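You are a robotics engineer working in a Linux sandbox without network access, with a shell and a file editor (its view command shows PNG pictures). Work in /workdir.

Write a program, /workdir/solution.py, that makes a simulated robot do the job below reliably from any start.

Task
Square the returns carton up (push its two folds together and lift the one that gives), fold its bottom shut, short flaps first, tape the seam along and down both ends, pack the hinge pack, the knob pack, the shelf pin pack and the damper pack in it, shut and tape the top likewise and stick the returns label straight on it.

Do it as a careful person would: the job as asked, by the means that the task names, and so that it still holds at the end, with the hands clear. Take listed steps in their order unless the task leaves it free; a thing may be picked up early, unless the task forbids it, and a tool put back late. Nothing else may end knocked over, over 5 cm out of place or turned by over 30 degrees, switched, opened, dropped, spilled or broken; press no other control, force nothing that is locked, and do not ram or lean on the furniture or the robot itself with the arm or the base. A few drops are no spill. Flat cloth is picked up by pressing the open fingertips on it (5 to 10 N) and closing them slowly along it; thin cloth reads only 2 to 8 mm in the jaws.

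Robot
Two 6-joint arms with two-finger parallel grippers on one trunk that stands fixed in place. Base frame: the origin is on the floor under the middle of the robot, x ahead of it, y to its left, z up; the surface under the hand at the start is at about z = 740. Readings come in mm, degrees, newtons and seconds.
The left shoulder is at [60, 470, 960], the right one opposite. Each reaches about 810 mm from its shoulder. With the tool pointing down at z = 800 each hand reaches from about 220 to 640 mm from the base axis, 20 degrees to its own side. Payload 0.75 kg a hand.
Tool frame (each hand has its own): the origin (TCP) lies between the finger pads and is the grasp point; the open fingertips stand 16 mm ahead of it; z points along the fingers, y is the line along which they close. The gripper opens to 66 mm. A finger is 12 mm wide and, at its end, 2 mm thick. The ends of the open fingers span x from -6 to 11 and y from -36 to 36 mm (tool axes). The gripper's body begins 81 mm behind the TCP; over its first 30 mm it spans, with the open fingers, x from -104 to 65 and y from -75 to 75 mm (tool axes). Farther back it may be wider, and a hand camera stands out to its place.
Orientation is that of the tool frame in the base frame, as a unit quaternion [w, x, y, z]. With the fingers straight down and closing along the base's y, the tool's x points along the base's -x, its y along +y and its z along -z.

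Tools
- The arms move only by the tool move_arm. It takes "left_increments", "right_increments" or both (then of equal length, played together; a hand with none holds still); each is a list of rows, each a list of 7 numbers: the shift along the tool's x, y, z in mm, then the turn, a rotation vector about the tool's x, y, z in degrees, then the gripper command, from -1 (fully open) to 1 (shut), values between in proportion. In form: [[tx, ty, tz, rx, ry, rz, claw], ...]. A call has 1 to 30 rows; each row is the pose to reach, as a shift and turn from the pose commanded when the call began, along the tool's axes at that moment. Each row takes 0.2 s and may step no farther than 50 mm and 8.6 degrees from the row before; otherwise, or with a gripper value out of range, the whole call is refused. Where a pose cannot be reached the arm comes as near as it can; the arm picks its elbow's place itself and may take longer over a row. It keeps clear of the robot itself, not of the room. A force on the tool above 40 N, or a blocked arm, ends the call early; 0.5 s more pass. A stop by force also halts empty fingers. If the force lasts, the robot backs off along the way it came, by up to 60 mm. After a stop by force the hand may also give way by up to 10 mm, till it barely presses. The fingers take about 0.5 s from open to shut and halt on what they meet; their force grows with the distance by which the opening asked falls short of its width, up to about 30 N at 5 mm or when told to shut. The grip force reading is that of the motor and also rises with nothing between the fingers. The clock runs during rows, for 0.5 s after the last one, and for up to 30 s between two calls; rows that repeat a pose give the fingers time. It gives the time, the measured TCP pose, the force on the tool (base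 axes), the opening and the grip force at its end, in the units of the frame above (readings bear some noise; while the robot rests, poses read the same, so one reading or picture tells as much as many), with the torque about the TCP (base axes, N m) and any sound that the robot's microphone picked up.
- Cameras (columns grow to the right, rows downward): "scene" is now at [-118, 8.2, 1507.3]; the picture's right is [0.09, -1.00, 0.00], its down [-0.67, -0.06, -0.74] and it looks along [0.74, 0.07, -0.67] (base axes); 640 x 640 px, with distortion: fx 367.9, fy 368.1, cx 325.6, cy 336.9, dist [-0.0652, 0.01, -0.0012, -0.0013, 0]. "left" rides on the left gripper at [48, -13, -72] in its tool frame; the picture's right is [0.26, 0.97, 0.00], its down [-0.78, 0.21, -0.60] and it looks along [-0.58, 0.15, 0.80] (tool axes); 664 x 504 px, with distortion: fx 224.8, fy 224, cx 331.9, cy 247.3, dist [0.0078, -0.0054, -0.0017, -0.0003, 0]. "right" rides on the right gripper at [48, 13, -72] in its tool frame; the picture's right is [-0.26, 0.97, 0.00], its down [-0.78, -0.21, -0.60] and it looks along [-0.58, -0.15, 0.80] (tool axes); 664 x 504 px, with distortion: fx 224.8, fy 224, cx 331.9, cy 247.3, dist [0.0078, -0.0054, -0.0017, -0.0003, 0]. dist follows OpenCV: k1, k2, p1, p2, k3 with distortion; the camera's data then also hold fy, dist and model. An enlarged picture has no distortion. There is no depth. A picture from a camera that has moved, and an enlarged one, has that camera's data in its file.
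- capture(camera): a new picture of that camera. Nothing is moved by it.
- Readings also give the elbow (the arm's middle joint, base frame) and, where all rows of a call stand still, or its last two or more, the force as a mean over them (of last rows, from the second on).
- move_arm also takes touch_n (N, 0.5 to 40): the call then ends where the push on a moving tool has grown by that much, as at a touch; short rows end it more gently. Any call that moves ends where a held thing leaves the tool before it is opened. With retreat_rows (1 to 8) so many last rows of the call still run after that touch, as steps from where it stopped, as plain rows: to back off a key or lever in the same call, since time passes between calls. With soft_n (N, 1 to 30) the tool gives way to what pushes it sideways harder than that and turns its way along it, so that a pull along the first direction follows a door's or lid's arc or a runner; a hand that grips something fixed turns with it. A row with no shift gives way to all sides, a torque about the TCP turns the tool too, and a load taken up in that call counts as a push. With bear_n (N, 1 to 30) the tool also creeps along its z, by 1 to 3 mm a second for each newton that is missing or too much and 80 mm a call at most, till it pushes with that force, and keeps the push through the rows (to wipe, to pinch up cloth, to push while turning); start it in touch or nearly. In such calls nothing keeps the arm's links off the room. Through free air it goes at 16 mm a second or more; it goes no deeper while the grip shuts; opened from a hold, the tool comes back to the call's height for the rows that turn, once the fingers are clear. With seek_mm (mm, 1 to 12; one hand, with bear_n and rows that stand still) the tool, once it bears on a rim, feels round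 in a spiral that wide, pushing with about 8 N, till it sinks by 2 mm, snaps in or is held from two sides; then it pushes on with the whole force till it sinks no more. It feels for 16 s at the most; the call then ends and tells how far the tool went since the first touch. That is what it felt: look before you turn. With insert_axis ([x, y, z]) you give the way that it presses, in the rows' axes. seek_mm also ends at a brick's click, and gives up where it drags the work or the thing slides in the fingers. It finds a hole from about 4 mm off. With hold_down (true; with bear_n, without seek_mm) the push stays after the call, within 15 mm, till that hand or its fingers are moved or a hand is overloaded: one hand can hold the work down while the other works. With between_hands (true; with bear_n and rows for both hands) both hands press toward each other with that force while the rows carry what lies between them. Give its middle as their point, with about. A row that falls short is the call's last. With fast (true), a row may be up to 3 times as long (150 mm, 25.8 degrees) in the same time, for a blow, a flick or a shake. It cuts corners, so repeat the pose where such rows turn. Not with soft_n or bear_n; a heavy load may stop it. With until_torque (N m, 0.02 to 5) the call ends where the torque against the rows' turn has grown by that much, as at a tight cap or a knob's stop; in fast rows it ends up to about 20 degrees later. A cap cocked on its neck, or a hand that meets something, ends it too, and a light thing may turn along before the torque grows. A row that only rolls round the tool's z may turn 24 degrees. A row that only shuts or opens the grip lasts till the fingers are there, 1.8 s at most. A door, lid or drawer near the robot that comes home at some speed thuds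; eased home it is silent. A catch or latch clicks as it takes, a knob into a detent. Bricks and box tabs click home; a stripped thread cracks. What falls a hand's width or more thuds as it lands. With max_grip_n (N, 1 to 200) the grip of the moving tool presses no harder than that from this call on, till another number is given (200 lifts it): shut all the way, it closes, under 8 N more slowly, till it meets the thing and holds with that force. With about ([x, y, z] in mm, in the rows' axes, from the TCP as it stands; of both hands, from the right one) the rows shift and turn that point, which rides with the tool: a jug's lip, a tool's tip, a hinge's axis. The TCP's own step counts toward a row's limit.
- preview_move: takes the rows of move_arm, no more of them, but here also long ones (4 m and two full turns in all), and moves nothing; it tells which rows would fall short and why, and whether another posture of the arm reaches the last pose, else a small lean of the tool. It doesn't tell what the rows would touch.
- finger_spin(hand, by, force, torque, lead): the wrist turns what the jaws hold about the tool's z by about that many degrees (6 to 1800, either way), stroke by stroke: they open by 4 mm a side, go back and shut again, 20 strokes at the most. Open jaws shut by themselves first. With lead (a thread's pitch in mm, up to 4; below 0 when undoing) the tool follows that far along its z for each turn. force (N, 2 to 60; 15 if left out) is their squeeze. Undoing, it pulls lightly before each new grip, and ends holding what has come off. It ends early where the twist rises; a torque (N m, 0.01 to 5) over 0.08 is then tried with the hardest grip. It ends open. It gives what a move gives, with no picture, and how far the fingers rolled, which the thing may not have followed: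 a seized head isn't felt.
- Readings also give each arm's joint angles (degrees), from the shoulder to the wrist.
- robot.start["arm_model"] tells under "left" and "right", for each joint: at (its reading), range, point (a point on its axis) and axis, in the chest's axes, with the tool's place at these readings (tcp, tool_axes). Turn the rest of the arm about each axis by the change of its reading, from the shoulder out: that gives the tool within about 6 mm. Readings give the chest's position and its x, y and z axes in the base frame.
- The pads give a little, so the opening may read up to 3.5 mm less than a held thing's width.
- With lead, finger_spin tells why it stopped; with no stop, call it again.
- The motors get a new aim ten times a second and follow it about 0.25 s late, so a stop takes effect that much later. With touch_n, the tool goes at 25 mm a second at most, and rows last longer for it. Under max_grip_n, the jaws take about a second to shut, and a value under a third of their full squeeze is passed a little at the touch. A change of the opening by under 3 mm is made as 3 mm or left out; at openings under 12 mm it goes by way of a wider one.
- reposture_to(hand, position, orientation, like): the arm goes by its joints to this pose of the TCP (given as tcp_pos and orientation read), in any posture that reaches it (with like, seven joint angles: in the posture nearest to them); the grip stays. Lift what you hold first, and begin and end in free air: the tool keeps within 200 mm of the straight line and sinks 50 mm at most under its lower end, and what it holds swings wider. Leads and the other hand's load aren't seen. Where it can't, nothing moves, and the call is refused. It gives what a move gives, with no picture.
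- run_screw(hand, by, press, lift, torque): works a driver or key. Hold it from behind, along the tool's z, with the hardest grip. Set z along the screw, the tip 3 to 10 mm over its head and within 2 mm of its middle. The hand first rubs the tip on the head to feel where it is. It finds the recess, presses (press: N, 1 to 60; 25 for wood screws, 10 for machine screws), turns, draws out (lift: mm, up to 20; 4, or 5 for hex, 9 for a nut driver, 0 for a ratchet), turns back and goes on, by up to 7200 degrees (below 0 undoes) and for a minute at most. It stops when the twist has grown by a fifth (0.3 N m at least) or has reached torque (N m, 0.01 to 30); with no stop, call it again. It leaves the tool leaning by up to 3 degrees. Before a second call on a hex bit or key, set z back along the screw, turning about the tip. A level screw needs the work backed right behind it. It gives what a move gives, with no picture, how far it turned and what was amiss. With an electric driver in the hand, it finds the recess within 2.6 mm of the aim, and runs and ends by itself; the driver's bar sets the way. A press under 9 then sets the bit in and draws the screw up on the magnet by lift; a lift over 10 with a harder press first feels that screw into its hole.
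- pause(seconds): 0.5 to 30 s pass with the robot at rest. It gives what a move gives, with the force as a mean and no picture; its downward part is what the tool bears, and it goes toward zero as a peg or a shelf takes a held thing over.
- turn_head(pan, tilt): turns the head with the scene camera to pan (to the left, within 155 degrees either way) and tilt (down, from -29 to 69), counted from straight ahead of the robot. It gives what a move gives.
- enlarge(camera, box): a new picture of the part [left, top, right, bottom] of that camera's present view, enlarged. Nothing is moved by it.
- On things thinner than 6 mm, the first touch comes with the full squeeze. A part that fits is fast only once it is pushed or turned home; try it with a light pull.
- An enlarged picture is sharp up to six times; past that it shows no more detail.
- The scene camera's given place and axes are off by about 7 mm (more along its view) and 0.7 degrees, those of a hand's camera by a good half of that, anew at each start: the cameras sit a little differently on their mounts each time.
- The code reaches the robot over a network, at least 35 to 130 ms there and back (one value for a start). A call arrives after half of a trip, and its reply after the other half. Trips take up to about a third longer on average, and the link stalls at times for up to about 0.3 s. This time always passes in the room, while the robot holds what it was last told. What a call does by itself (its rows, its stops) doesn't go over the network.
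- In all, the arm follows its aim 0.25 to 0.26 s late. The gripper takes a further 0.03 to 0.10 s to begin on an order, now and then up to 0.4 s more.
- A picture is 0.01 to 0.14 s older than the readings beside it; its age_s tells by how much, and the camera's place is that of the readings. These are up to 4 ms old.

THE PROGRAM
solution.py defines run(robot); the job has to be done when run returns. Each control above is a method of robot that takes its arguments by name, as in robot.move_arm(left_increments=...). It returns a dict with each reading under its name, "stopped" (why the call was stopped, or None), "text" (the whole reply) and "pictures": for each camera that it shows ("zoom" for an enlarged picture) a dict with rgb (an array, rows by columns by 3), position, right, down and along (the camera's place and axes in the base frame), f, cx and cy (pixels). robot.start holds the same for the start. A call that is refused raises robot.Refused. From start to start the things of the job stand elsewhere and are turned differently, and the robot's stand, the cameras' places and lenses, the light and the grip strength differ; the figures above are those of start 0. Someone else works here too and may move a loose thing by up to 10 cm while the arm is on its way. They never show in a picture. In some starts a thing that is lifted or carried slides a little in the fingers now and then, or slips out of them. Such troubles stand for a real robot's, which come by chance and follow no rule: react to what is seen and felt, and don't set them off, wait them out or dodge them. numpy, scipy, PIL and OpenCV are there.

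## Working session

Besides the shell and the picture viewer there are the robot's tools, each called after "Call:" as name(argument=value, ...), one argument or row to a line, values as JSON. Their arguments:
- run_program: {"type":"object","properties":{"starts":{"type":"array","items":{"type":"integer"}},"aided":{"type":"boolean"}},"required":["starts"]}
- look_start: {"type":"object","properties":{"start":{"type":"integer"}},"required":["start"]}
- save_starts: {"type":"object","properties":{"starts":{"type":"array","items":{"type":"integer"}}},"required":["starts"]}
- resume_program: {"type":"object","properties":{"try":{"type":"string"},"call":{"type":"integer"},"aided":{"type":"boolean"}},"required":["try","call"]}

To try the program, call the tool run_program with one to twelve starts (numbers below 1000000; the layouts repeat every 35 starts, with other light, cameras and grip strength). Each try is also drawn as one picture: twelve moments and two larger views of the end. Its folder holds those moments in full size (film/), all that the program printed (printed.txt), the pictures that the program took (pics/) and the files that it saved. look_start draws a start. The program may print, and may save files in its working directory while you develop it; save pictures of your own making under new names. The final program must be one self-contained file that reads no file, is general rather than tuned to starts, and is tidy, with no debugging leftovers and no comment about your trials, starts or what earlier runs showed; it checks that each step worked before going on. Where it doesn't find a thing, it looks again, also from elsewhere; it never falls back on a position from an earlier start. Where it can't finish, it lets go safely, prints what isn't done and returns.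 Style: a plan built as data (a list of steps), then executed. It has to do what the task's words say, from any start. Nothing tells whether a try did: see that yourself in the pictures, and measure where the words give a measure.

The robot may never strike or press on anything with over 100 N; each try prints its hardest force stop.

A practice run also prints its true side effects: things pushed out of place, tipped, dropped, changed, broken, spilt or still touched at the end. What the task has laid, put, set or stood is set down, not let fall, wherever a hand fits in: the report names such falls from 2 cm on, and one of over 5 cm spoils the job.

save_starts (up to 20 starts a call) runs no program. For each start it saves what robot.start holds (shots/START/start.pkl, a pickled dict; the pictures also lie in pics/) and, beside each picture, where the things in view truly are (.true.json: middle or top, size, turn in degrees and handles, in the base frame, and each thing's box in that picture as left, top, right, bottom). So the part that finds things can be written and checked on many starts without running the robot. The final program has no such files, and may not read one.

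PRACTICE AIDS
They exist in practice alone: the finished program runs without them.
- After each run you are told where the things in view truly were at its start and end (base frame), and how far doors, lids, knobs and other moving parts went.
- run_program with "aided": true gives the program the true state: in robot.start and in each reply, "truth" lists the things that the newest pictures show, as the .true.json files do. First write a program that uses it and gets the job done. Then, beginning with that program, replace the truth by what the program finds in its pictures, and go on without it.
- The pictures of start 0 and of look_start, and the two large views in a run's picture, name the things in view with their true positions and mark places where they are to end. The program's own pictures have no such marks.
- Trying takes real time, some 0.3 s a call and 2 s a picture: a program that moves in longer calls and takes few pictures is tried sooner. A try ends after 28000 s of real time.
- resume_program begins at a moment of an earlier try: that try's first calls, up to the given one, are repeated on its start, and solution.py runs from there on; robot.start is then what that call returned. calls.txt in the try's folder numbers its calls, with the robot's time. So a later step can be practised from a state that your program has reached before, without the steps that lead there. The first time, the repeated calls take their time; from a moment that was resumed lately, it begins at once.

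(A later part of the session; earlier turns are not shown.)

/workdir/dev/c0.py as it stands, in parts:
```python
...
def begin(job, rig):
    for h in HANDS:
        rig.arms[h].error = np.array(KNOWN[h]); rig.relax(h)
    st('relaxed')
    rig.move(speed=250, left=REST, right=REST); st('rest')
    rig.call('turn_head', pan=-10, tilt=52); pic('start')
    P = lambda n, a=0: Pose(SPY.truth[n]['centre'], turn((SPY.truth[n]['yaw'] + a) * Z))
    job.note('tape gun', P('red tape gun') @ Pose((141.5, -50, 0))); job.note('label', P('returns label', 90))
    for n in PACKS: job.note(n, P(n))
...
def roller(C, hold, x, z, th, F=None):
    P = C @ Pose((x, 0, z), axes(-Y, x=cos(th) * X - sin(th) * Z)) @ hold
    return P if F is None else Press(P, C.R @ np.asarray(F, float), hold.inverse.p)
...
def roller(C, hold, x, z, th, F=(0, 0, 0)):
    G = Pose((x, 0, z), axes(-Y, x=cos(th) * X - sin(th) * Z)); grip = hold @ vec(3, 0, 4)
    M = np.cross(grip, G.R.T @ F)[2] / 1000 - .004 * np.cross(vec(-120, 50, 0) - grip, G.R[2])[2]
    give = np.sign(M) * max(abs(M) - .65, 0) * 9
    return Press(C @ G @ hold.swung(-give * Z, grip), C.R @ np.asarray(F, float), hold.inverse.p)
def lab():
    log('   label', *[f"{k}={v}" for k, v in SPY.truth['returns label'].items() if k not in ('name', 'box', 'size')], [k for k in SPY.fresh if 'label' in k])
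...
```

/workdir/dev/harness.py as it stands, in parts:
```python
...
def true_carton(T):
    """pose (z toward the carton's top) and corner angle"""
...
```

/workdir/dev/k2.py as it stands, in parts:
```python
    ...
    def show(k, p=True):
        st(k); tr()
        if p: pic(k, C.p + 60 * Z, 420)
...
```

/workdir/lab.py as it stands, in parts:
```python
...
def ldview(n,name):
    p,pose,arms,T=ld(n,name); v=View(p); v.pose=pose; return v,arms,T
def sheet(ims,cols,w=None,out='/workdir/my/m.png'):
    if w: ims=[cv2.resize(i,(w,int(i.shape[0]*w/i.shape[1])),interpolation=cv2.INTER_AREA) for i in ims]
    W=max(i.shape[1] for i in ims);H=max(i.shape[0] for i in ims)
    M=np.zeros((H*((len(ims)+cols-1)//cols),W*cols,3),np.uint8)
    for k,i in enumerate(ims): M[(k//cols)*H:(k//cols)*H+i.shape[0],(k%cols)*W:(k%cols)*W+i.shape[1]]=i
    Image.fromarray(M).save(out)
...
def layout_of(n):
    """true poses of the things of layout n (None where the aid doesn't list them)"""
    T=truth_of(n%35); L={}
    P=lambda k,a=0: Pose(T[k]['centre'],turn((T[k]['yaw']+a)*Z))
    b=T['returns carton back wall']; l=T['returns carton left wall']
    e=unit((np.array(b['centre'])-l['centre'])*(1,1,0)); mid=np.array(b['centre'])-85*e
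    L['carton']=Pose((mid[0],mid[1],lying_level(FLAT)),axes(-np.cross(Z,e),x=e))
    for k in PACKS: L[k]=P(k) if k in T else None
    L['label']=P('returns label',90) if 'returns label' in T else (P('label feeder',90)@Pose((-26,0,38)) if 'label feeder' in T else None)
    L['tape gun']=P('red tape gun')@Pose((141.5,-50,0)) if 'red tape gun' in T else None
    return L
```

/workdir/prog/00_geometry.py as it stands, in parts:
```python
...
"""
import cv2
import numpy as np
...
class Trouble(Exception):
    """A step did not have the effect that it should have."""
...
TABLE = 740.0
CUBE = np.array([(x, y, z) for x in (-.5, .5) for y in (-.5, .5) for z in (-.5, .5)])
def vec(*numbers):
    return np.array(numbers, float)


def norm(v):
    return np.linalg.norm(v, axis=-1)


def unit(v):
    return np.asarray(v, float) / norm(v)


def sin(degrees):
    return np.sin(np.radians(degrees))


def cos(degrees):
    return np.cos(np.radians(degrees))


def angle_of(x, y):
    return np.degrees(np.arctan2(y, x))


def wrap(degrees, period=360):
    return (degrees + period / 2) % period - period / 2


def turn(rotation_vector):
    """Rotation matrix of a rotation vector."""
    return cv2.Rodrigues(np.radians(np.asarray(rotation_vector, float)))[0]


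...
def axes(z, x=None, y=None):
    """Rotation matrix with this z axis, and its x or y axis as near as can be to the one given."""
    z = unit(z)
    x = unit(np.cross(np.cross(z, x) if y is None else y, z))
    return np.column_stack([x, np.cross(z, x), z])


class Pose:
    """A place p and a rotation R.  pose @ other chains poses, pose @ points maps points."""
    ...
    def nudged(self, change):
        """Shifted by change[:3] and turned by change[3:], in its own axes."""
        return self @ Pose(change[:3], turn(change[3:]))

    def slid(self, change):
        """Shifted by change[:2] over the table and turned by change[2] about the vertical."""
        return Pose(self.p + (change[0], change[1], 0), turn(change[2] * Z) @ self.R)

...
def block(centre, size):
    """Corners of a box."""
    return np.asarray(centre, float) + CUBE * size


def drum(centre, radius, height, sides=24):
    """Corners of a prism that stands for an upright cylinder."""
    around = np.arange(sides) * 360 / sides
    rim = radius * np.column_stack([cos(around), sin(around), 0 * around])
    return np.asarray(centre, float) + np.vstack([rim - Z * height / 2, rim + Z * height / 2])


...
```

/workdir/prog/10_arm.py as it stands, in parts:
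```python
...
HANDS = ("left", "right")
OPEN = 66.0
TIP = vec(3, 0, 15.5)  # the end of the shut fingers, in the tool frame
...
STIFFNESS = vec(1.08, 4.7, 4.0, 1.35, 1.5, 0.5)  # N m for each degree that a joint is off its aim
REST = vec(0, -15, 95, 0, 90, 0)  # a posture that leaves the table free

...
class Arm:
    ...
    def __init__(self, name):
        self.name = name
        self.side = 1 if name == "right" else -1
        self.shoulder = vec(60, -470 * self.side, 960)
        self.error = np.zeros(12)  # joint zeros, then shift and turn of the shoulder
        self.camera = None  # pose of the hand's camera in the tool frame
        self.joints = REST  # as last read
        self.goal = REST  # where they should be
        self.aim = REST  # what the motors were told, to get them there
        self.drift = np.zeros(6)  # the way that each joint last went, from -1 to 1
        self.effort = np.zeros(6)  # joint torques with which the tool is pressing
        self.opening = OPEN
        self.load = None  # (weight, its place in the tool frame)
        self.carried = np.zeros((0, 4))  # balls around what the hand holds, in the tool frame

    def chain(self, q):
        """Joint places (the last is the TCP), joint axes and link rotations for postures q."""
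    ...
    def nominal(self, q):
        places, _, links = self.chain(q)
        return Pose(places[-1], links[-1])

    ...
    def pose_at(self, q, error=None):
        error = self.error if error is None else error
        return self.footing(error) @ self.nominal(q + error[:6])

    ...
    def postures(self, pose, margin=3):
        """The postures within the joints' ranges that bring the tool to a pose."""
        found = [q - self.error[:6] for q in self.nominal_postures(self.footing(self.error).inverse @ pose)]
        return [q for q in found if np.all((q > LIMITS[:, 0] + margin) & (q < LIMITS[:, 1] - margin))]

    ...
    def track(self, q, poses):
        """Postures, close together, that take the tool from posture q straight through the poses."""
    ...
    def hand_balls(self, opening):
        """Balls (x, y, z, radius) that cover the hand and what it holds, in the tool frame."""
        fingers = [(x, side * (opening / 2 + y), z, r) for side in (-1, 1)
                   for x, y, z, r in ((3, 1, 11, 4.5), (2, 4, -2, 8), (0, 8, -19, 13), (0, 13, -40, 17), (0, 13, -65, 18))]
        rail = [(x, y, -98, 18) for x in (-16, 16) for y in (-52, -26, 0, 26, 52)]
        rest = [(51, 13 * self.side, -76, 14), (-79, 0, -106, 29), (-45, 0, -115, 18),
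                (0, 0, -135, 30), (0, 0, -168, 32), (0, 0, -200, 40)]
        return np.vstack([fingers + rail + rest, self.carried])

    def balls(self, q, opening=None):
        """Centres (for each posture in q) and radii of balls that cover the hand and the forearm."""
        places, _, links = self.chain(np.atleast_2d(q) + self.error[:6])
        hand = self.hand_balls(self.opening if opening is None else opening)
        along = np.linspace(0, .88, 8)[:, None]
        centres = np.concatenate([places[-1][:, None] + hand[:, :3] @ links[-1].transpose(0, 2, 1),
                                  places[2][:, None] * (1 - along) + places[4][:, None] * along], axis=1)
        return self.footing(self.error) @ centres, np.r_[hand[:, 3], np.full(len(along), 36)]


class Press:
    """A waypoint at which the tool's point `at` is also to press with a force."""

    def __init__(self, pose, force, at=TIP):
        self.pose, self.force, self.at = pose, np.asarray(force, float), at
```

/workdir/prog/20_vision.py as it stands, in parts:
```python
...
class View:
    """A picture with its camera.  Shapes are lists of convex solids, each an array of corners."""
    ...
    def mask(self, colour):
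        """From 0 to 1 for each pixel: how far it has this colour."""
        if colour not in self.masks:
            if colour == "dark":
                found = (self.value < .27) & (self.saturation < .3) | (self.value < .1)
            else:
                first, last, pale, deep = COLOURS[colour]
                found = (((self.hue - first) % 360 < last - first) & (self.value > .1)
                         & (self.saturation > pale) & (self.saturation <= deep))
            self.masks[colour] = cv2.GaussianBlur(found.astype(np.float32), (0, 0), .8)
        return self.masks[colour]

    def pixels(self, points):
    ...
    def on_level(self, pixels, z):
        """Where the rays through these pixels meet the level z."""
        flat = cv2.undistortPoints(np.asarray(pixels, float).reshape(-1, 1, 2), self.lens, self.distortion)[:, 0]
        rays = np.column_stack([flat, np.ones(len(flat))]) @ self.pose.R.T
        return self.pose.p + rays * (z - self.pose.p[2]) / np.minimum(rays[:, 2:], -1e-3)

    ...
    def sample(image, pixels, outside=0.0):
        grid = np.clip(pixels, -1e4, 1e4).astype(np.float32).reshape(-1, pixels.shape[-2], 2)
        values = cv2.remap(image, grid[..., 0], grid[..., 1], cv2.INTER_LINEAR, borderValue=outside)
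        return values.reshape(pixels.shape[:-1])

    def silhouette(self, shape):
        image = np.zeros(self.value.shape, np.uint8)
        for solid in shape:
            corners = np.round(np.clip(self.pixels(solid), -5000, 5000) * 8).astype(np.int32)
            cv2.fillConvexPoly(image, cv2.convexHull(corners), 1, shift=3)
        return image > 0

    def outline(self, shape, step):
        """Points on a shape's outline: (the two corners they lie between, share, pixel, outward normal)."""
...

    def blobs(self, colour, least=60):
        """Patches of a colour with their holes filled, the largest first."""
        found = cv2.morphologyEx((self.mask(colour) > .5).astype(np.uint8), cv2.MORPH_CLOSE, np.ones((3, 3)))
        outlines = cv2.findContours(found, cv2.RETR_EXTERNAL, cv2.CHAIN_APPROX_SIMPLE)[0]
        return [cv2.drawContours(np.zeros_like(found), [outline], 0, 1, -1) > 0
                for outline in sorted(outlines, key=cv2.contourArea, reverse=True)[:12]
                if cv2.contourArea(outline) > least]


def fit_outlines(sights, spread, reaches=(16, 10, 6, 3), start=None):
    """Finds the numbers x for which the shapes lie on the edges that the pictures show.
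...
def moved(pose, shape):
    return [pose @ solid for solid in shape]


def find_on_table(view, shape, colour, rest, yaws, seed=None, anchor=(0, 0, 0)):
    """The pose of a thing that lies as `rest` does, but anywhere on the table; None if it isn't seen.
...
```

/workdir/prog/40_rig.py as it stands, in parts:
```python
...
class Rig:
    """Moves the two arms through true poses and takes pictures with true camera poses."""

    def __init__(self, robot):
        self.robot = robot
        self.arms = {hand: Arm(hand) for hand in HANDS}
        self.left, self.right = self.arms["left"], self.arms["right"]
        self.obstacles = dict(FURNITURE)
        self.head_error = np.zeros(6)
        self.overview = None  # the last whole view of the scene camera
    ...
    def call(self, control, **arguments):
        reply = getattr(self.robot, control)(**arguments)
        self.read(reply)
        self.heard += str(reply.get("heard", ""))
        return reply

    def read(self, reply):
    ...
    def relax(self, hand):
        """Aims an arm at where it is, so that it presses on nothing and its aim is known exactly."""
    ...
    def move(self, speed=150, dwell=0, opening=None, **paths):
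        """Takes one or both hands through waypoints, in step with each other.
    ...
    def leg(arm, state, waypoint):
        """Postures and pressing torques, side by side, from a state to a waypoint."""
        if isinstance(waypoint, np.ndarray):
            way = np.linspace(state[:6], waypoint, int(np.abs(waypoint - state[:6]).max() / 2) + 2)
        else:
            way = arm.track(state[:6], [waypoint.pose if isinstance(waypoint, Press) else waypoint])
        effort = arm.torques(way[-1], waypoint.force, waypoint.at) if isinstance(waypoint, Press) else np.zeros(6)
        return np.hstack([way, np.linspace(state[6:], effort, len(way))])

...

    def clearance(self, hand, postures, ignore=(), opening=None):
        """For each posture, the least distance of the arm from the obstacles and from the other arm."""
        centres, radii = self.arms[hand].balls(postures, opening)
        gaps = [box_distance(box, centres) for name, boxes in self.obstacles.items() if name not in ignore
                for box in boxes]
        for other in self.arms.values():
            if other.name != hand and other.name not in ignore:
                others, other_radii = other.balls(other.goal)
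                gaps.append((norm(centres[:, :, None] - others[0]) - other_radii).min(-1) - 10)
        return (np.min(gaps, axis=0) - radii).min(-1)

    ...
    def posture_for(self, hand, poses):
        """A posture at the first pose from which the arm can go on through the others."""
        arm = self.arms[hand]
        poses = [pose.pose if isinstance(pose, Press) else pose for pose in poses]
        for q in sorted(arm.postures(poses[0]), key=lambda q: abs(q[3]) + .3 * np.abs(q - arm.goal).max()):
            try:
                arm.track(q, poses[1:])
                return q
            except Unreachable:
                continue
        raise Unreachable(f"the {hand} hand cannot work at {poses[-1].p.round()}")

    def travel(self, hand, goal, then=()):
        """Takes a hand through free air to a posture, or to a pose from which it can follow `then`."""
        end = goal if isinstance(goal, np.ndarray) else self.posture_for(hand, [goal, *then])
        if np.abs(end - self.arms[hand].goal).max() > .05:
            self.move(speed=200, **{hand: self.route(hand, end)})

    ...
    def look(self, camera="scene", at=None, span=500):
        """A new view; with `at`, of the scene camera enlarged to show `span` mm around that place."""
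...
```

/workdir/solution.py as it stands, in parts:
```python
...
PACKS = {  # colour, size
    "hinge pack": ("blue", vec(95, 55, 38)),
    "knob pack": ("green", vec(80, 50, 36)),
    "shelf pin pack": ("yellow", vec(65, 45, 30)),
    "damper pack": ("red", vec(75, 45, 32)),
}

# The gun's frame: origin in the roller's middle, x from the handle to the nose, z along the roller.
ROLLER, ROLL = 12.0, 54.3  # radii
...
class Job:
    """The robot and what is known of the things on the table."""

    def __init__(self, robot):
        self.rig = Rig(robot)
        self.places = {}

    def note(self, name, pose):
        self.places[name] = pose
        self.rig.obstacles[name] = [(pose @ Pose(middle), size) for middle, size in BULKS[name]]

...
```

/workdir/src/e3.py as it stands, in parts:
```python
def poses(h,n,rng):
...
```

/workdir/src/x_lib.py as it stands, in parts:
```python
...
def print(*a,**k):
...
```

```bash
cd /workdir && grep -H "hold change" runs/*/log.txt | cut -c6-120 | tail -22; ls runs/05[1-5]*/*.pkl | sed 's/runs\///; s/_start0//; s/.pkl//' | tr '\n' ' '; cat my/grip.py | head -30; cut -c1-170 runs/053*/log.txt | tail -32
```

```text
042_start0/log.txt:   hold change [ 0.6 -1.3  0.2 -2.1 -5.2 12. ]
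042_start0/log.txt:   hold change [ 1.1 -0.8  0.9 -1.2 -6.4 14.2]
042_start0/log.txt:   hold change [ 1.3 -0.8  1.1 -1.  -8.4 15.9]
042_start0/log.txt:   hold change [  1.   -0.6   1.3  -1.3 -12.2  18.4]
042_start0/log.txt:   hold change [  1.2  -0.7   1.3  -2.  -13.1  19. ]
043_start0/log.txt:   hold change [-5.   1.2 -0.9  0.9  0.3  0.4]
043_start0/log.txt:   hold change [-0.2  0.   0.   0.4 -0.   0.4]
043_start0/log.txt:   hold change [ 0.1 -0.2 -0.2 -1.2  0.3 -0.2]
043_start0/log.txt:   hold change [-0.   0.2 -0.5 -1.2  0.3 -0.3]
043_start0/log.txt:   hold change [ 0.6 -0.3 -0.2 -1.5  0.1 -0. ]
043_start0/log.txt:   hold change [ 1.2 -0.8 -0.5 -1.2 -0.1 -0.3]
043_start0/log.txt:   hold change [ 1.  -1.1 -0.4 -0.1  0.  -2.2]
043_start0/log.txt:   hold change [ 1.2 -1.  -0.6 -0.  -0.1 -1.8]
043_start0/log.txt:   hold change [ 1.3 -0.3 -0.2  1.4 -0.4 -2.9]
043_start0/log.txt:   hold change [ 1.1 -0.6 -0.5  1.1  0.1 -2.7]
043_start0/log.txt:   hold change [ 1.6 -1.  -0.3  0.2 -2.  -3.6]
043_start0/log.txt:   hold change [ 0.9 -0.9 -0.8  0.6 -0.9 -3.4]
043_start0/log.txt:   hold change [ 2.  -0.7  0.1  0.2 -0.6 -3.8]
051_start0/log.txt:   hold change [-3.9 -2.1 -0.  -0.4  1.1 -1.9]
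051_start0/log.txt:   hold change [ 0.7  3.2 -0.1  0.8 -0.2  1.1]
051_start0/log.txt:   hold change [ 0.6  0.  -0.1 -1.   0.2  0.5]
051_start0/log.txt:   hold change [ 0.8 -0.7 -0.3  1.  -1.  -0.4]
051/b0 051/b1 051/b2 051/b3 051/b4 051/b5 051/b6 051/b7 051/b8 051/calls 051/cleft 051/cright 051/mark_bdown 051/mark_bgun 051/mark_btaped 051/mark_flip 051/mark_up 051/s 051/s2 052/b0 052/b45 052/c0 052/calls 052/mark_side 052/s 053/c0 053/c1 053/c2 053/calls 053/mark_down 053/mark_side 053/mark_taped 053/s 054/b0 054/b1 054/b2 054/b3 054/b4 054/b5 054/b6 054/b7 054/b8 054/b9 054/c0 054/calls 054/mark_at 054/mark_got 054/mark_over 054/mark_shoved 054/s 055/b0 055/b1 055/b2 055/b3 055/b6 055/b7 055/b8 055/calls 055/cleft 055/cright 055/mark_flip 055/mark_labelled 055/mark_up 055/s exec(open('lab.py').read())
import sys
r=int(sys.argv[1]); src=sys.argv[2:4]
n,J=pickle.load(open(f'{rd(int(src[0]))}/mark_{src[1]}.pkl','rb')); rig=J.rig; a=rig.right; hold=J.hold
C=Pose((399,-166,876.3),turn(-38.2*Z)); log=lambda *a:0
for n,name,k,rep in calls(r):
    if name=='move_arm' and 'right_increments' in k:
        P=a.nominal(a.aim).nudged(np.array(k['right_increments'][-1][:6])); a.aim=min(a.nominal_postures(P),key=lambda q:abs(q-a.aim).sum())
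        rig.read(rep); SPY=types.SimpleNamespace(truth={t['name']:t for t in rep['truth']})
        if 'red tape gun' not in SPY.truth: continue
        g=SPY.truth['red tape gun']; G0=a.pose@hold.inverse; piv=vec(-182,31.5,-8)
        def G_(x): return G0@placing(piv,piv+x[:3],turn(x[3:]))
        x=least_squares(lambda x: np.r_[G_(x)@vec(-141.5,50,0)-g['centre'],G_(x)@vec(-235,32,0)-g['handles'][0],2*(np.degrees(np.arccos(G_(x).R[2,2]))-g['tilt']),x/vec(4,2,4,5,30,30)],np.zeros(6)).x
        tau=(a.aim+a.lag(a.joints,np.zeros(6))-a.joints)*STIFFNESS
        Jt=np.column_stack([a.torques(a.joints,C.R[:,i],hold.inverse.p) for i in range(3)])
        w=1/((a.lag(a.joints,np.zeros(6))-a.lag(a.joints,np.ones(6)))*STIFFNESS)
        F=np.linalg.lstsq(Jt*w[:,None],tau*w,rcond=None)[0]; H=C.inverse@G0
        print(n,'rigid',H.p,round(angle_of(H.R[0,0],-H.R[2,0]),1),'true',C.inverse@G_(x).p,'rot',x[3:],'F',F,'M',round(np.cross(-piv,H.R.T@-F)[2]/1000,2),rep['right_gripper_width'],rep.get('heard',''))
#122 move_arm: heard: rip
> 122 135.6 42 96 (-7.5, 0, 1)
> 123 137 44 94
> 124 136 71 90
> 125 112 71 88
#126 move_arm: heard: rip
> 126 112 66.1 88 [-0. -0. -9.]
#127 move_arm: heard: rip, rip
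> 127 30 66.1 86 (-1.2, 0, -9)
    T bab=90 fb=90 lb=90 rb=90 lw=88 | retcar [ 344 -232  876] y-37 t90
== mark side #131 t290
#132 move_arm: heard: rip, rip
#133 move_arm: heard: rip, rip
> 133 -112 66.1 60 (-1.2, 0, -9)
> 134 -112 70 56
> 135 -141 70 42
> 136 -141 38 36
#137 move_arm: heard: rip
> 137 -135.6 38 35 [8. 0. 0.]
#138 move_arm: heard: rip
> 138 -135.6 -4 35 (8, 0, -1)
== mark down #138 t308
> 139 -135.6 -4 42 [6. 0. 0.]
#140 move_arm: heard: snap
> 140 -135.6 -4 47 [6. 0. 0.]
> 141 -136.5850135473243 -4 51 [6. 0. 0.]
> 142 -138.36220105676077 -4 55 [6. 0. 0.]
> 143 -140.06746860653993 -4 59 [6. 0. 0.]
> 144 -145 -4 56
> 145 -180 0 56
    !! #151 right near table: -43
== mark taped #158 t356
```

```bash
cd /workdir && mkdir -p old && cp -r prog old/prog_v0 && python3 - <<'E'
import re
def sub(f,a,b):
    s=open(f).read(); assert a in s,(f,a); open(f,'w').write(s.replace(a,b))
f='prog/10_arm.py'
sub(f,'''class Press:
    """A waypoint at which the tool's point `at` is also to press with a force."""

    def __init__(self, pose, force, at=TIP):
        self.pose, self.force, self.at = pose, np.asarray(force, float), at
''','''class Press(Pose):
    """A waypoint at which the tool's point `at` is also to press with a force."""

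    def __init__(self, pose, force, at=TIP):
        super().__init__(pose.p, pose.R)
        self.force, self.at = np.asarray(force, float), at
''')
f='prog/40_rig.py'
sub(f,"[waypoint.pose if isinstance(waypoint, Press) else waypoint]","[waypoint]")
sub(f,"        poses = [pose.pose if isinstance(pose, Press) else pose for pose in poses]\n","")
sub(f,'''    def travel(self''','''    def room_for(self, hand, poses, ignore=(), opening=None, carried=None):
        """The least distance from the obstacles of a hand that follows these poses; very low if it cannot."""
        arm = self.arms[hand]
        if not arm.postures(poses[-1]):
            return -np.inf
        try:
            way = arm.track(self.posture_for(hand, poses), poses[1:])
        except Unreachable:
            return -np.inf
        return self.clearance(hand, way, HANDS + tuple(ignore), opening, carried).min()

    def travel(self''')
sub(f,"ignore=(), opening=None):","ignore=(), opening=None, carried=None):")
sub(f,"balls(postures, opening)","balls(postures, opening, carried)")
f='prog/10_arm.py'
sub(f,'''cover the hand and what it holds, in the tool frame''','cover the hand, in the tool frame')
sub(f,"np.vstack([fingers + rail + rest, self.carried])","fingers + rail + rest")
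sub(f,'''opening=None):
        """Centres (for each posture in q) and radii of balls that cover the hand and the forearm."""''','''opening=None, carried=None):
        """Centres (for each posture in q) and radii of balls that cover the hand, its load and the forearm."""''')
sub(f,"hand = self.hand_balls(self.opening if opening is None else opening)","""hand = np.vstack([self.hand_balls(self.opening if opening is None else opening),
                          self.carried if carried is None else carried])""")
sub(f,"np.zeros((0, 4))  #","NOTHING  #")
sub(f,"REST = vec","NOTHING = np.zeros((0, 4))\nREST = vec")
f='prog/20_vision.py'
sub(f,'''            else:
                first, last''','''            elif colour == "white":
                plain = (self.saturation < .15) & (self.value > .3)
                found = plain & (self.value > 1.17 * np.median(np.r_[self.value[plain], .5]))
            else:
                first, last''')
sub(f,'''    def blobs(self''','''    def agreement(self, shape, colour):
        """From 0 to 1: how well a shape covers the patch of its colour, as far as the arms don't hide it."""
        inside = self.silhouette(shape)
        reach = int(np.sqrt(inside.sum()) / 4) + 1
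        around = (cv2.dilate(inside.astype(np.uint8), np.ones((reach, reach))) > 0) & (self.mask("dark") < .5)
        seen = self.mask(colour) > .5
        return (inside & seen).sum() / max(((inside | seen) & around).sum(), inside.sum() / 2, 1)

    def shows(self, colour, points):
        """For each point, whether the picture has this colour there."""
        return self.sample(self.mask(colour), self.pixels(points)) > .5

    def blobs(self''')
E
cat > prog/30_things.py <<'E'
# -------------------------------------------------------------------- things

LENGTH, WIDTH, HEIGHT, CARD, FLAP = 240.0, 170.0, 101.0, 3.6, 86.5  # of the carton, inside
END, SIDE, TOP = vec(LENGTH, WIDTH, HEIGHT) / 2 + CARD  # its outer faces, from its middle
FLAT = 2.0  # the angle between the walls of the flat carton
LYING = axes(-X, x=-Y)  # on a long wall, with its bottom toward the robot

PACKS = {  # colour, size
    "hinge pack": ("blue", vec(95, 55, 38)),
    "knob pack": ("green", vec(80, 50, 36)),
    "shelf pin pack": ("yellow", vec(65, 45, 30)),
    "damper pack": ("red", vec(75, 45, 32)),
}

# The gun's frame: origin in the roller's middle, x from the handle to the nose, z along the roller.
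ROLLER, ROLL = 12.0, 54.3  # radii
ROLL_AT, HANDLE_AT, HANDLE = vec(-105, 58.3, 0), vec(-230, 31.5, 0), vec(129.4, 20.4, 30.6)
GUN_SHAPE = [np.vstack([block(HANDLE_AT, HANDLE - 5 * (1 - e)) for e in np.eye(3)]), drum(ROLL_AT, ROLL, 48)]
GUN_LEVEL = TABLE + 29

LABEL = vec(114, 76, .4)  # its x runs from the free end into the feeder
LABEL_SHAPE = [block((0, 0, 0), LABEL)]
LABEL_LEVEL = TABLE + 75

FINGER = np.array([(-1.4, 0, 15.2), (8, 0, 15.2), (-1.4, 2, 15.2), (8, 2, 15.2),
                   (-14.3, 3.2, -22), (12, 3.2, -22), (-10, 17.6, -22), (15.8, 17.6, -22)]) + Y * OPEN / 2

FURNITURE = {
    "table": [(Pose((600, 0, TABLE - 100)), (1200, 2400, 200))],
    "stand": [(Pose((-130, 0, 765)), (600, 1400, 100))] + [(Pose((40, y, 880)), (190, 170, 200)) for y in (470, -470)],
}


class Carton:
    """The carton as it lies or stands on the table.

    Its frame has the origin in the middle, x along the long walls and z toward the end that is worked on.
    `corner` is the angle between its walls.  `upper` holds the angles of the flaps at that end, going
    round from the one at -y, and `lower` that of all the others; a flap's angle is 90 when it is shut.
    """

    def __init__(self, pose, corner=90.0, upper=0.0, lower=0.0):
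        self.corner, self.upper, self.lower = corner, upper + np.zeros(4), lower
        self.lying = pose.R[2, 2] < .5
        height = CARD + WIDTH / 2 * sin(corner) if self.lying else HEIGHT / 2 + (CARD if lower else FLAP) - .8
        self.pose = Pose((*pose.p[:2], TABLE + height), pose.R)

    def but(self, **changes):
        return Carton(**{**dict(pose=self.pose, corner=self.corner, upper=self.upper, lower=self.lower), **changes})

    def changed(self, change):
        return Carton(self.pose.slid(change[:3]), self.corner + change[3], self.upper + change[4:], self.lower)

    @property
    def plates(self):
        """Walls and flaps as boxes."""
        slant = vec(cos(self.corner), sin(self.corner), 0)
        folds = [(a * LENGTH * X + b * WIDTH * slant) / 2 for a, b in ((-1, -1), (1, -1), (1, 1), (-1, 1))]
        plates = []
        for k, (start, end) in enumerate(zip(folds, folds[1:] + folds[:1])):
            wall = self.pose @ Pose((start + end) / 2, turn(angle_of(*(end - start)[:2]) * Z)) @ Pose(-Y * CARD / 2)
            length, height = norm(end - start), HEIGHT - 2 * CARD * (k % 2)
            plates.append((wall, (length, CARD, height)))
            for up, fold in ((1, self.upper[k]), (-1, self.lower)):
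                hinge = wall @ Pose(up * Z * height / 2, turn(-up * fold * X))
                plates.append((hinge @ Pose(up * Z * FLAP / 2), (length - 6, CARD, FLAP)))
        return plates

    @property
    def shape(self):
        return [pose @ (CUBE * size) for pose, size in self.plates]

    def fitted(self, views):
        """The carton nearest to this one that has the outline which the views show."""
        flaps = np.where(self.lying | (self.upper > 85), .5, 20)
        spread = np.r_[25, 25, 12, .2 if self.corner < 5 else 12 if self.lying else 5, flaps]
        return self.changed(fit_outlines(lambda x: [(view, self.changed(x).shape, "brown") for view in views],
                                         spread, (24, 14, 7, 3))[0])

    def sought(self, view):
        """A carton like this one, wherever in the view it is; None if there is none."""
        pose = find_on_table(view, moved(self.pose.inverse, self.shape), "brown", self.pose, range(-80, 81, 10))
        return pose and self.but(pose=pose)


LOOKS = {  # how find_on_table knows each thing
    **{name: dict(shape=[block((0, 0, 0), size)], colour=colour, rest=Pose(Z * (TABLE + size[2] / 2)),
                  yaws=range(0, 180, 15)) for name, (colour, size) in PACKS.items()},
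    "tape gun": dict(shape=GUN_SHAPE, colour="warm", rest=Pose(Z * GUN_LEVEL), yaws=range(0, 360, 8),
                     seed="tape", anchor=ROLL_AT),
    "label": dict(shape=LABEL_SHAPE, colour="white", rest=Pose(Z * LABEL_LEVEL), yaws=range(-75, 76, 15)),
}

BULKS = {  # boxes (middle, size) that cover each thing, in its own frame
    "tape gun": [(ROLL_AT, (104, 52, 54)), (ROLL_AT, (52, 104, 54)), (ROLL_AT, (82, 82, 54)),
                 (HANDLE_AT, HANDLE), ((-25, 12, 0), (80, 52, 54))],
    "label": [((26, 0, -37.5), (122, 122, 76)), ((0, 0, -3), (116, 80, 8))],
    **{name: [((0, 0, 0), size)] for name, (_, size) in PACKS.items()},
}

LOADS = {  # for each thing that is carried: its weight, where that acts, and balls (x, y, z, radius) that cover it
    "tape gun": (4, vec(-120, 50, 0), np.array(
        [(0, 0, z, 15) for z in (-15, 0, 15)] + [(-30, 15, z, 22) for z in (-9, 9)]
        + [(*(ROLL_AT + 28 * vec(cos(a), sin(a), 0)), 30) for a in range(0, 360, 60)]
        + [(x, 33, 0, 19) for x in range(-280, -160, 28)])),
    "label": (0, vec(0, 0, 0), np.array([(x, y, -5, 8) for x in (-50, 0, 50) for y in (-32, 32)])),
    **{name: (1.2, vec(0, 0, 0), np.array([(*(size * (x, y, z)), 0) for x in (-.5, 0, .5) for y in (-.5, 0, .5)
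                                           for z in (-.5, .5)])) for name, (_, size) in PACKS.items()},
}
E
cat > prog/50_job.py <<'E'
# ------------------------------------------------------------ knowing things

TABLE_PARTS = [(vec(430, 130, TABLE), 760), (vec(430, -380, TABLE), 900)]  # middle, span
OUTLOOKS = {  # postures from which a hand's camera sees the table, with the joints well apart
    "left": [(68, 1, 126, -100, 17, -79), (59, 6, 91, -4, 60, -129), (29, 37, 71, 52, 76, -127),
             (-6, -6, 146, 64, 73, -140), (12, -6, 140, 76, 44, -69), (-15, -28, 141, 73, 77, 149)],
    "right": [(-40, -28, 124, 53, 80, 140), (6, 16, 94, 25, 77, -14), (-41, -9, 130, 43, 91, -119),
              (65, 7, 80, -18, 92, -123), (41, -30, 158, -74, 24, -15), (34, 24, 75, -5, 97, -13)],
}


def apart(one, other, period=360):
    """How far two poses on the table differ: the shift, plus 1 mm for each degree of turn."""
    return norm((one.p - other.p)[:2]) + abs(wrap(one.yaw - other.yaw, period))


class Job:
    """The robot and what is known of the things on the table."""

    def __init__(self, robot):
        self.rig = Rig(robot)
        self.carton = None
        self.places = {}  # the poses of the other things
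        self.held = {}  # for a hand: the thing in it, and the tool's pose in that thing's frame
        self.packed = {}  # the poses of the packs in the carton, in its frame
        self.spots = {}  # where the carton is worked on

    def note(self, name, pose):
        self.places[name] = pose
        self.rig.obstacles[name] = [(pose @ Pose(middle), size) for middle, size in BULKS[name]]
        return pose

    def note_carton(self, carton):
        self.carton, self.rig.obstacles["carton"] = carton, carton.plates
        for name, pose in self.packed.items():
            self.note(name, carton.pose @ pose)
        return carton

    def note_held(self, hand, name, hold):
        arm, (weight, middle, balls) = self.rig.arms[hand], LOADS[name]
        self.held[hand] = name, hold
        arm.load, arm.carried = (weight, hold.inverse @ middle), np.c_[hold.inverse @ balls[:, :3], balls[:, 3]]
        if name != "label":
            self.rig.obstacles.pop(name, None)

    def note_empty(self, hand):
        self.held.pop(hand, None)
        self.rig.arms[hand].load, self.rig.arms[hand].carried = None, NOTHING

    def views(self, near, span):
        """Views, made as they are asked for: of a place, with the arms out of the way, and from the hands."""
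        rig = self.rig
        yield rig.look(at=near, span=span)
        for hand in HANDS:
            rig.travel(hand, REST)
        for middle, width in [(near, 1.3 * span)] + TABLE_PARTS:
            yield rig.look(at=middle, span=width)
        for hand in sorted(set(HANDS) - set(self.held)):
            for posture in OUTLOOKS[hand]:
                rig.travel(hand, vec(*posture))
                yield rig.look(hand)
            rig.travel(hand, REST)

    def find(self, name, *views):
        """Finds a thing in the given views, or else in new ones."""
        near = self.places[name] @ BULKS[name][0][0] if name in self.places else TABLE_PARTS[0][0]
        for view in chain(views, self.views(near, 520)):
            pose = find_on_table(view, **LOOKS[name])
            if pose:
                return self.note(name, pose)
        raise Trouble(f"the {name} is nowhere to be seen")

    def see_carton(self, *guesses, views=(), hands=()):
        """Finds the carton, which is expected to be much like one of the guesses; the hands' cameras can help."""
        guesses = guesses or (self.carton,)
        for view in chain(views, self.views(guesses[0].pose.p, 640)):
            def score(carton):
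                return view.agreement(carton.shape, "brown")

            best = max((guess.fitted([view]) for guess in guesses), key=score)
            if score(best) < .92:
                elsewhere = filter(None, (guess.sought(view) for guess in guesses))
                best = max([best] + [guess.fitted([view]) for guess in elsewhere], key=score)
            if score(best) > .85:
                return self.note_carton(best.fitted([view, *map(self.rig.look, hands)]))
        raise Trouble("the carton is not to be seen as it should be")


def survey(job):
    """Finds all things, and with them what the arms' readings and the cameras' places are off by."""
    rig = job.rig
    for hand in HANDS:
        rig.relax(hand)
    rig.move(speed=250, opening=OPEN, left=REST, right=REST)
    rig.call("turn_head", pan=-10, tilt=52)
    rig.obstacles["leaflet"] = leaflet_in(rig.look())

    def find_all():
        views = [rig.look(at=middle, span=span) for middle, span in TABLE_PARTS]
        carton = job.see_carton(job.carton or Carton(Pose(TABLE_PARTS[1][0], LYING), FLAT), views=views[::-1])
        return views, [carton.pose] + [job.find(name, *views[::1 if name != "tape gun" else -1]) for name in LOOKS]

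    before, shots = find_all()[1], []
    for hand, arm in rig.arms.items():
        for posture in OUTLOOKS[hand]:
            rig.travel(hand, vec(*posture))
            shots.append((rig.look(hand), arm, arm.joints))
        rig.travel(hand, REST)
    views, after = find_all()
    if max(apart(one, other, 180) for one, other in zip(before, after)) > 12:
        raise Trouble("something was moved while the hands were looking")
    calibrate(job, views, shots)
    ahead = min((job.places["label"] @ LABEL_SHAPE[0])[:, 0].min() - 110, 385)
    for name, (x, y, yaw) in dict(bench=(ahead, -45, -90), turning=(ahead, -185, -90),
                                  taping=(ahead + 20, -165, -40)).items():
        job.spots[name] = Pose((x, y, 0), turn(yaw * Z))


def leaflet_in(view):
    """A box that covers the leaflet, which stands behind the work."""
    sheets = view.blobs("white", least=2500)
    if not sheets:
        return []
    under = view.on_level(np.argwhere(np.any(sheets, axis=0))[:, ::-1], TABLE)
    front = np.min(under[np.abs(under[:, 1] + 300) < 400, 0], initial=900)
    return [(Pose((max(front, 620) + 110, -300, TABLE + 150)), (200, 760, 300))]


def calibrate(job, views, shots):
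    """Fits the errors of the scene camera, the arms and their cameras, so that all pictures show the same things."""
    rig = job.rig
    marks = {name: (job.places[name], LOOKS[name]["shape"], LOOKS[name]["colour"]) for name in [*PACKS, "tape gun"]}
    marks["carton"] = job.carton.pose, moved(job.carton.pose.inverse, job.carton.shape), "card"
    mounts = {arm.name: arm.nominal(joints).inverse @ view.told for view, arm, joints in shots}

    def split(x):
        return x[:6], dict(zip(HANDS, x[6:42].reshape(2, 18))), dict(zip(marks, x[42:].reshape(-1, 3)))

    def sights(x):
        head, errors, slides = split(x)
        shapes = [(moved(pose.slid(slides[name]), shape), colour) for name, (pose, shape, colour) in marks.items()]
        seen = []
        for view in views:
            view.pose = view.told.nudged(head)
            seen += [(view, *mark) for mark in shapes]
        for view, arm, joints in shots:
            tool = arm.pose_at(joints, errors[arm.name][:12])
            view.pose = tool @ mounts[arm.name].nudged(errors[arm.name][12:])
            seen += [(view, *mark) for mark in shapes] + [(view, moved(tool, [FINGER, FINGER * (1, -1, 1)]), "dark")]
        return seen

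    arm_spread = np.r_[.6, .6, .6, 2.5, 1.5, 1.5, 3, 3, 2, .25, .25, .4, 3.5, 3.5, 3.5, .4, .4, .4]
    spread = np.r_[5, 5, 9, .6, .6, .6, arm_spread, arm_spread, np.tile((25, 25, 5), len(marks))]
    x, edges, _ = fit_outlines(sights, spread, (30, 16, 8, 4, 3))
    if edges < 600:
        raise Trouble("the hands' pictures do not fit those of the scene camera")
    rig.head_error, errors, slides = split(x)
    for hand, arm in rig.arms.items():
        arm.error, arm.camera = errors[hand][:12], mounts[hand].nudged(errors[hand][12:])
    sights(x)
    job.see_carton(job.carton.but(pose=job.carton.pose.slid(slides["carton"])), views=views[::-1])
    for name in LOOKS:
        job.find(name, *views[::1 if name != "tape gun" else -1])
E
sed -i 's/^import cv2$/from itertools import chain, product\n\nimport cv2/' prog/00_geometry.py
cat > /tmp/v.py <<'E'
exec(open('/workdir/lab.py').read())
import time
for n in range(35):
    s=pickle.load(open(f'/workdir/shots/{n}/start.pkl','rb')); v=View(s['pictures']['scene']); L=layout_of(n)
    p=find_on_table(v,**LOOKS['label']); lf=leaflet_in(v)
    print(n,None if p is None else ((p.p-L['label'].p)[:2].round(),round(p.yaw-L['label'].yaw)),lf and int(lf[0][0].p[0]-110),end=' | ')
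print()
for r,names in ((33,'b0 b2 c0'),(22,'b0 b3'),(46,'s b4'),(48,'b4 c3 c6'),(53,'c2'),(54,'b0'),(55,'b8'),(19,'b0 b8')):
  for nm in names.split():
    try: v,arms,T=ldview(r,nm)
    except Exception as e: print(r,nm,'-'); continue
    P=true_carton(T); a=T['returns carton left wall']['now']; up=P.R[2,2]
    if abs(up)<.5:
        c=T['returns carton']; e=turn(c['yaw']*Z)@X; C=Carton(Pose(np.array(c['centre'])+85*cos(a)*e,axes(-np.cross(Z,e),x=e)),a)
    else:
        end='bottom' if P.p[2]>830 else 'top'
        fl=[T.get(f'returns carton {w} {end} flap',{}).get('now',0) for w in (('front','right','back','left') if end=='bottom' else ('back','right','front','left'))]
        C=Carton(Pose(P.p,turn((wrap(P.yaw+60,180)-60)*Z)),a if end=='bottom' else 180-a,np.array(fl),0 if end=='bottom' else 90)
    t=time.time(); F=C.changed(np.r_[10,-10,5,0,np.where((C.upper<80)&(not C.lying),(8,-8,8,-8),0)]).fitted([v]); t=time.time()-t
    print(r,nm,'true',round(C.corner),C.upper.round(),'err',(F.pose.p-C.pose.p)[:2],round(F.pose.yaw-C.pose.yaw,1),round(F.corner-C.corner,1),(F.upper-C.upper).round(),round(v.agreement(F.shape,'brown'),2),round(t,1))
E
python3 /tmp/v.py
```

```text
Traceback (most recent call last):
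  File "/tmp/v.py", line 4, in <module>
    s=pickle.load(open(f'/workdir/shots/{n}/start.pkl','rb')); v=View(s['pictures']['scene']); L=layout_of(n)
                                                                                                 ~~~~~~~~~^^^
  File "<string>", line 36, in layout_of
NameError: name 'lying_level' is not defined
```

```bash
cd /workdir && sed -i "s/lying_level(FLAT))/746.6)/" lab.py && python3 /tmp/v.py
```

```text
0 None 900 | 1 (array([-29.,  16.]), 3) 900 | 2 None 900 | 3 None [] | 4 None 620 | 5 None [] | 6 None 900 | 7 None [] | 8 None [] | 9 None 900 | 10 None 620 | 11 None [] | 12 (array([ 163., -157.]), -2) 889 | 13 None 710 | 14 (array([5., 8.]), 2) 620 | 15 None 620 | 16 (array([-24.,  -1.]), -6) 634 | 17 None 900 | 18 None 620 | 19 None 900 | 20 None 900 | 21 None [] | 22 None 900 | 23 None [] | 24 None 900 | 25 None [] | 26 (array([15.,  0.]), 1) 620 | 27 None [] | 28 None 900 | 29 None 900 | 30 (array([ 188., -265.]), 29) 900 | 31 None [] | 32 (array([-14.,  22.]), 2) 763 | 33 None 620 | 34 None 900 | 
33 b0 true 79 [0. 0. 0. 0.] err [-7.8 21.9] 0.4 -10.4 [ 0. -1.  0.  0.] 0.92 0.1
33 b2 true 90 [ 1.  0.  0. 25.] err [22.7 -1.6] 8.5 5.3 [  8. -11.  -1. -27.] 0.85 0.1
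33 c0 true 88 [-2. 93. -2. 92.] err [-10.8   3.6] 0.8 -2.8 [-3.  0.  7.  0.] 0.97 0.1
22 b0 true 83 [0. 0. 0. 0.] err [-11.2   8.9] 0.3 0.7 [-0.  0.  0.  1.] 0.91 0.1
22 b3 true 80 [0. 0. 0. 0.] err [-10.3   9.1] 2.5 0.3 [19.  1.  6.  4.] 0.94 0.1
46 s true 86 [-2. 48. -2. 51.] err [-9.   5.2] 2.0 -0.9 [ 0. -5.  7. -0.] 0.95 0.1
46 b4 true 88 [-1. 89. 40. 84.] err [-6.6  3.4] 3.4 -2.3 [-8.  0.  8.  0.] 0.96 0.1
48 b4 true 88 [44. 89. 40. 89.] err [-10.8   5.2] 0.4 -1.6 [0. 0. 3. 0.] 0.98 0.1
48 c3 true 88 [52. 89. 52. 89.] err [-12.5   3.5] 4.4 -3.5 [12.  0. 15.  0.] 0.97 0.1
48 c6 true 88 [52. 89. 52. 89.] err [-17.6 -11.4] 5.1 -2.4 [ 1. -0. -2.  0.] 0.94 0.1
53 c2 true 88 [90. 90. 90. 90.] err [-4.6  0.4] 0.7 -12.7 [0. 0. 0. 0.] 0.88 0.1
54 b0 true 88 [90. 90. 90. 90.] err [-16.8   6.1] 0.7 -3.0 [0. 0. 0. 0.] 0.95 0.1
55 b8 true 92 [ 1.  0.  1. -0.] err [2.8 4.7] -0.4 0.0 [8. 4. 4. 0.] 0.98 0.1
19 b0 true 56 [0. 0. 0. 0.] err [-8.6 12.3] 0.6 -3.2 [ 0.  0. -0.  0.] 0.95 0.1
19 b8 true 93 [0. 0. 0. 0.] err [-11.2   4.7] 0.2 -0.7 [-1.  2.  0.  0.] 0.94 0.1
```

```bash
cd /workdir && cat >> dev/harness.py <<'E'
def carton_truth(T, near=-60):
    P = true_carton(T)
    if P is None: return None
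    a = T['returns carton left wall']['now'] if 'returns carton left wall' in T else T.get('returns carton right wall', {'now': 90})['now']
    if abs(P.R[2, 2]) < .5 or P.p[2] < 780:
        b = T.get('returns carton back wall'); c = T.get('returns carton'); l = T.get('returns carton left wall')
        if c: e = turn(c['yaw'] * Z) @ X; p = np.array(c['centre']) + 85 * cos(a) * e
        elif b and l: e = unit((np.array(b['centre']) - l['centre']) * (1, 1, 0)); p = np.array(b['centre']) - 85 * cos(a) * e
        else: return None
        return Carton(Pose(p, axes(-np.cross(Z, e), x=e)), a)
    g = lambda w, e: T.get(f'returns carton {w} {e} flap', {})
    zs = {e: np.mean([g(w, e)['pivot'][2] for w in ('front', 'back', 'left', 'right') if g(w, e)] or [P.p[2]]) for e in ('top', 'bottom')}
    end = max(zs, key=zs.get); Q = Pose(P.p, turn((wrap(P.yaw - near, 180) + near) * Z)); fl = np.zeros(4)
    mid = lambda w: np.mean([np.array(q) for q in [g(w, 'top').get('pivot'), g(w, 'bottom').get('pivot'), T.get('returns carton' + ('' if w == 'front' else f' {w} wall'), {}).get('centre')] if q is not None] or [np.full(3, np.nan)], 0)
    d, f = mid('right') - mid('left'), mid('back') - mid('front'); corner = a if end == 'bottom' else 180 - a
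    if np.isfinite(d).all(): Q = Pose((mid('right') + mid('left')) / 2, turn((wrap(angle_of(*d[:2]) - near, 180) + near) * Z))
    elif np.isfinite(f).all(): Q = Pose((mid('back') + mid('front')) / 2, turn((wrap(angle_of(*f[:2]) - corner - near, 180) + near) * Z))
    for w in ('front', 'back', 'left', 'right'):
        if g(w, end): fl[int(round(angle_of(*(Q.inverse @ g(w, end)['pivot'])[:2]) / 90) + 1) % 4] = g(w, end)['now']
    out = Carton(Q, corner, fl, 0 if P.p[2] > 830 else 90); out.tilt = np.degrees(np.arccos(abs(P.R[2, 2]))); out.z = P.p[2]
    return out
E
cat > /tmp/v.py <<'E'
exec(open('/workdir/lab.py').read())
ims=[]
for r,nm in ((33,'b0'),(33,'b2'),(22,'b3'),(48,'c3'),(48,'c6'),(53,'c2'),(54,'b0'),(55,'b8')):
    v,arms,T=ldview(r,nm); C=carton_truth(T); F=C.fitted([v])
    im=v.rgb.copy(); im[...,2]=np.where(v.mask('brown')>.5,0,im[...,2]); 
    e,s,p,n=v.outline(C.shape,4)
    for q in p: cv2.circle(im,tuple(int(a) for a in q),1,(255,0,0),-1)
    e,s,p,n=v.outline(F.shape,4)
    for q in p: cv2.circle(im,tuple(int(a) for a in q),1,(0,255,255),-1)
    ims.append(im)
sheet(ims,4,480)
E
python3 /tmp/v.py
```

```text
(no output)
```

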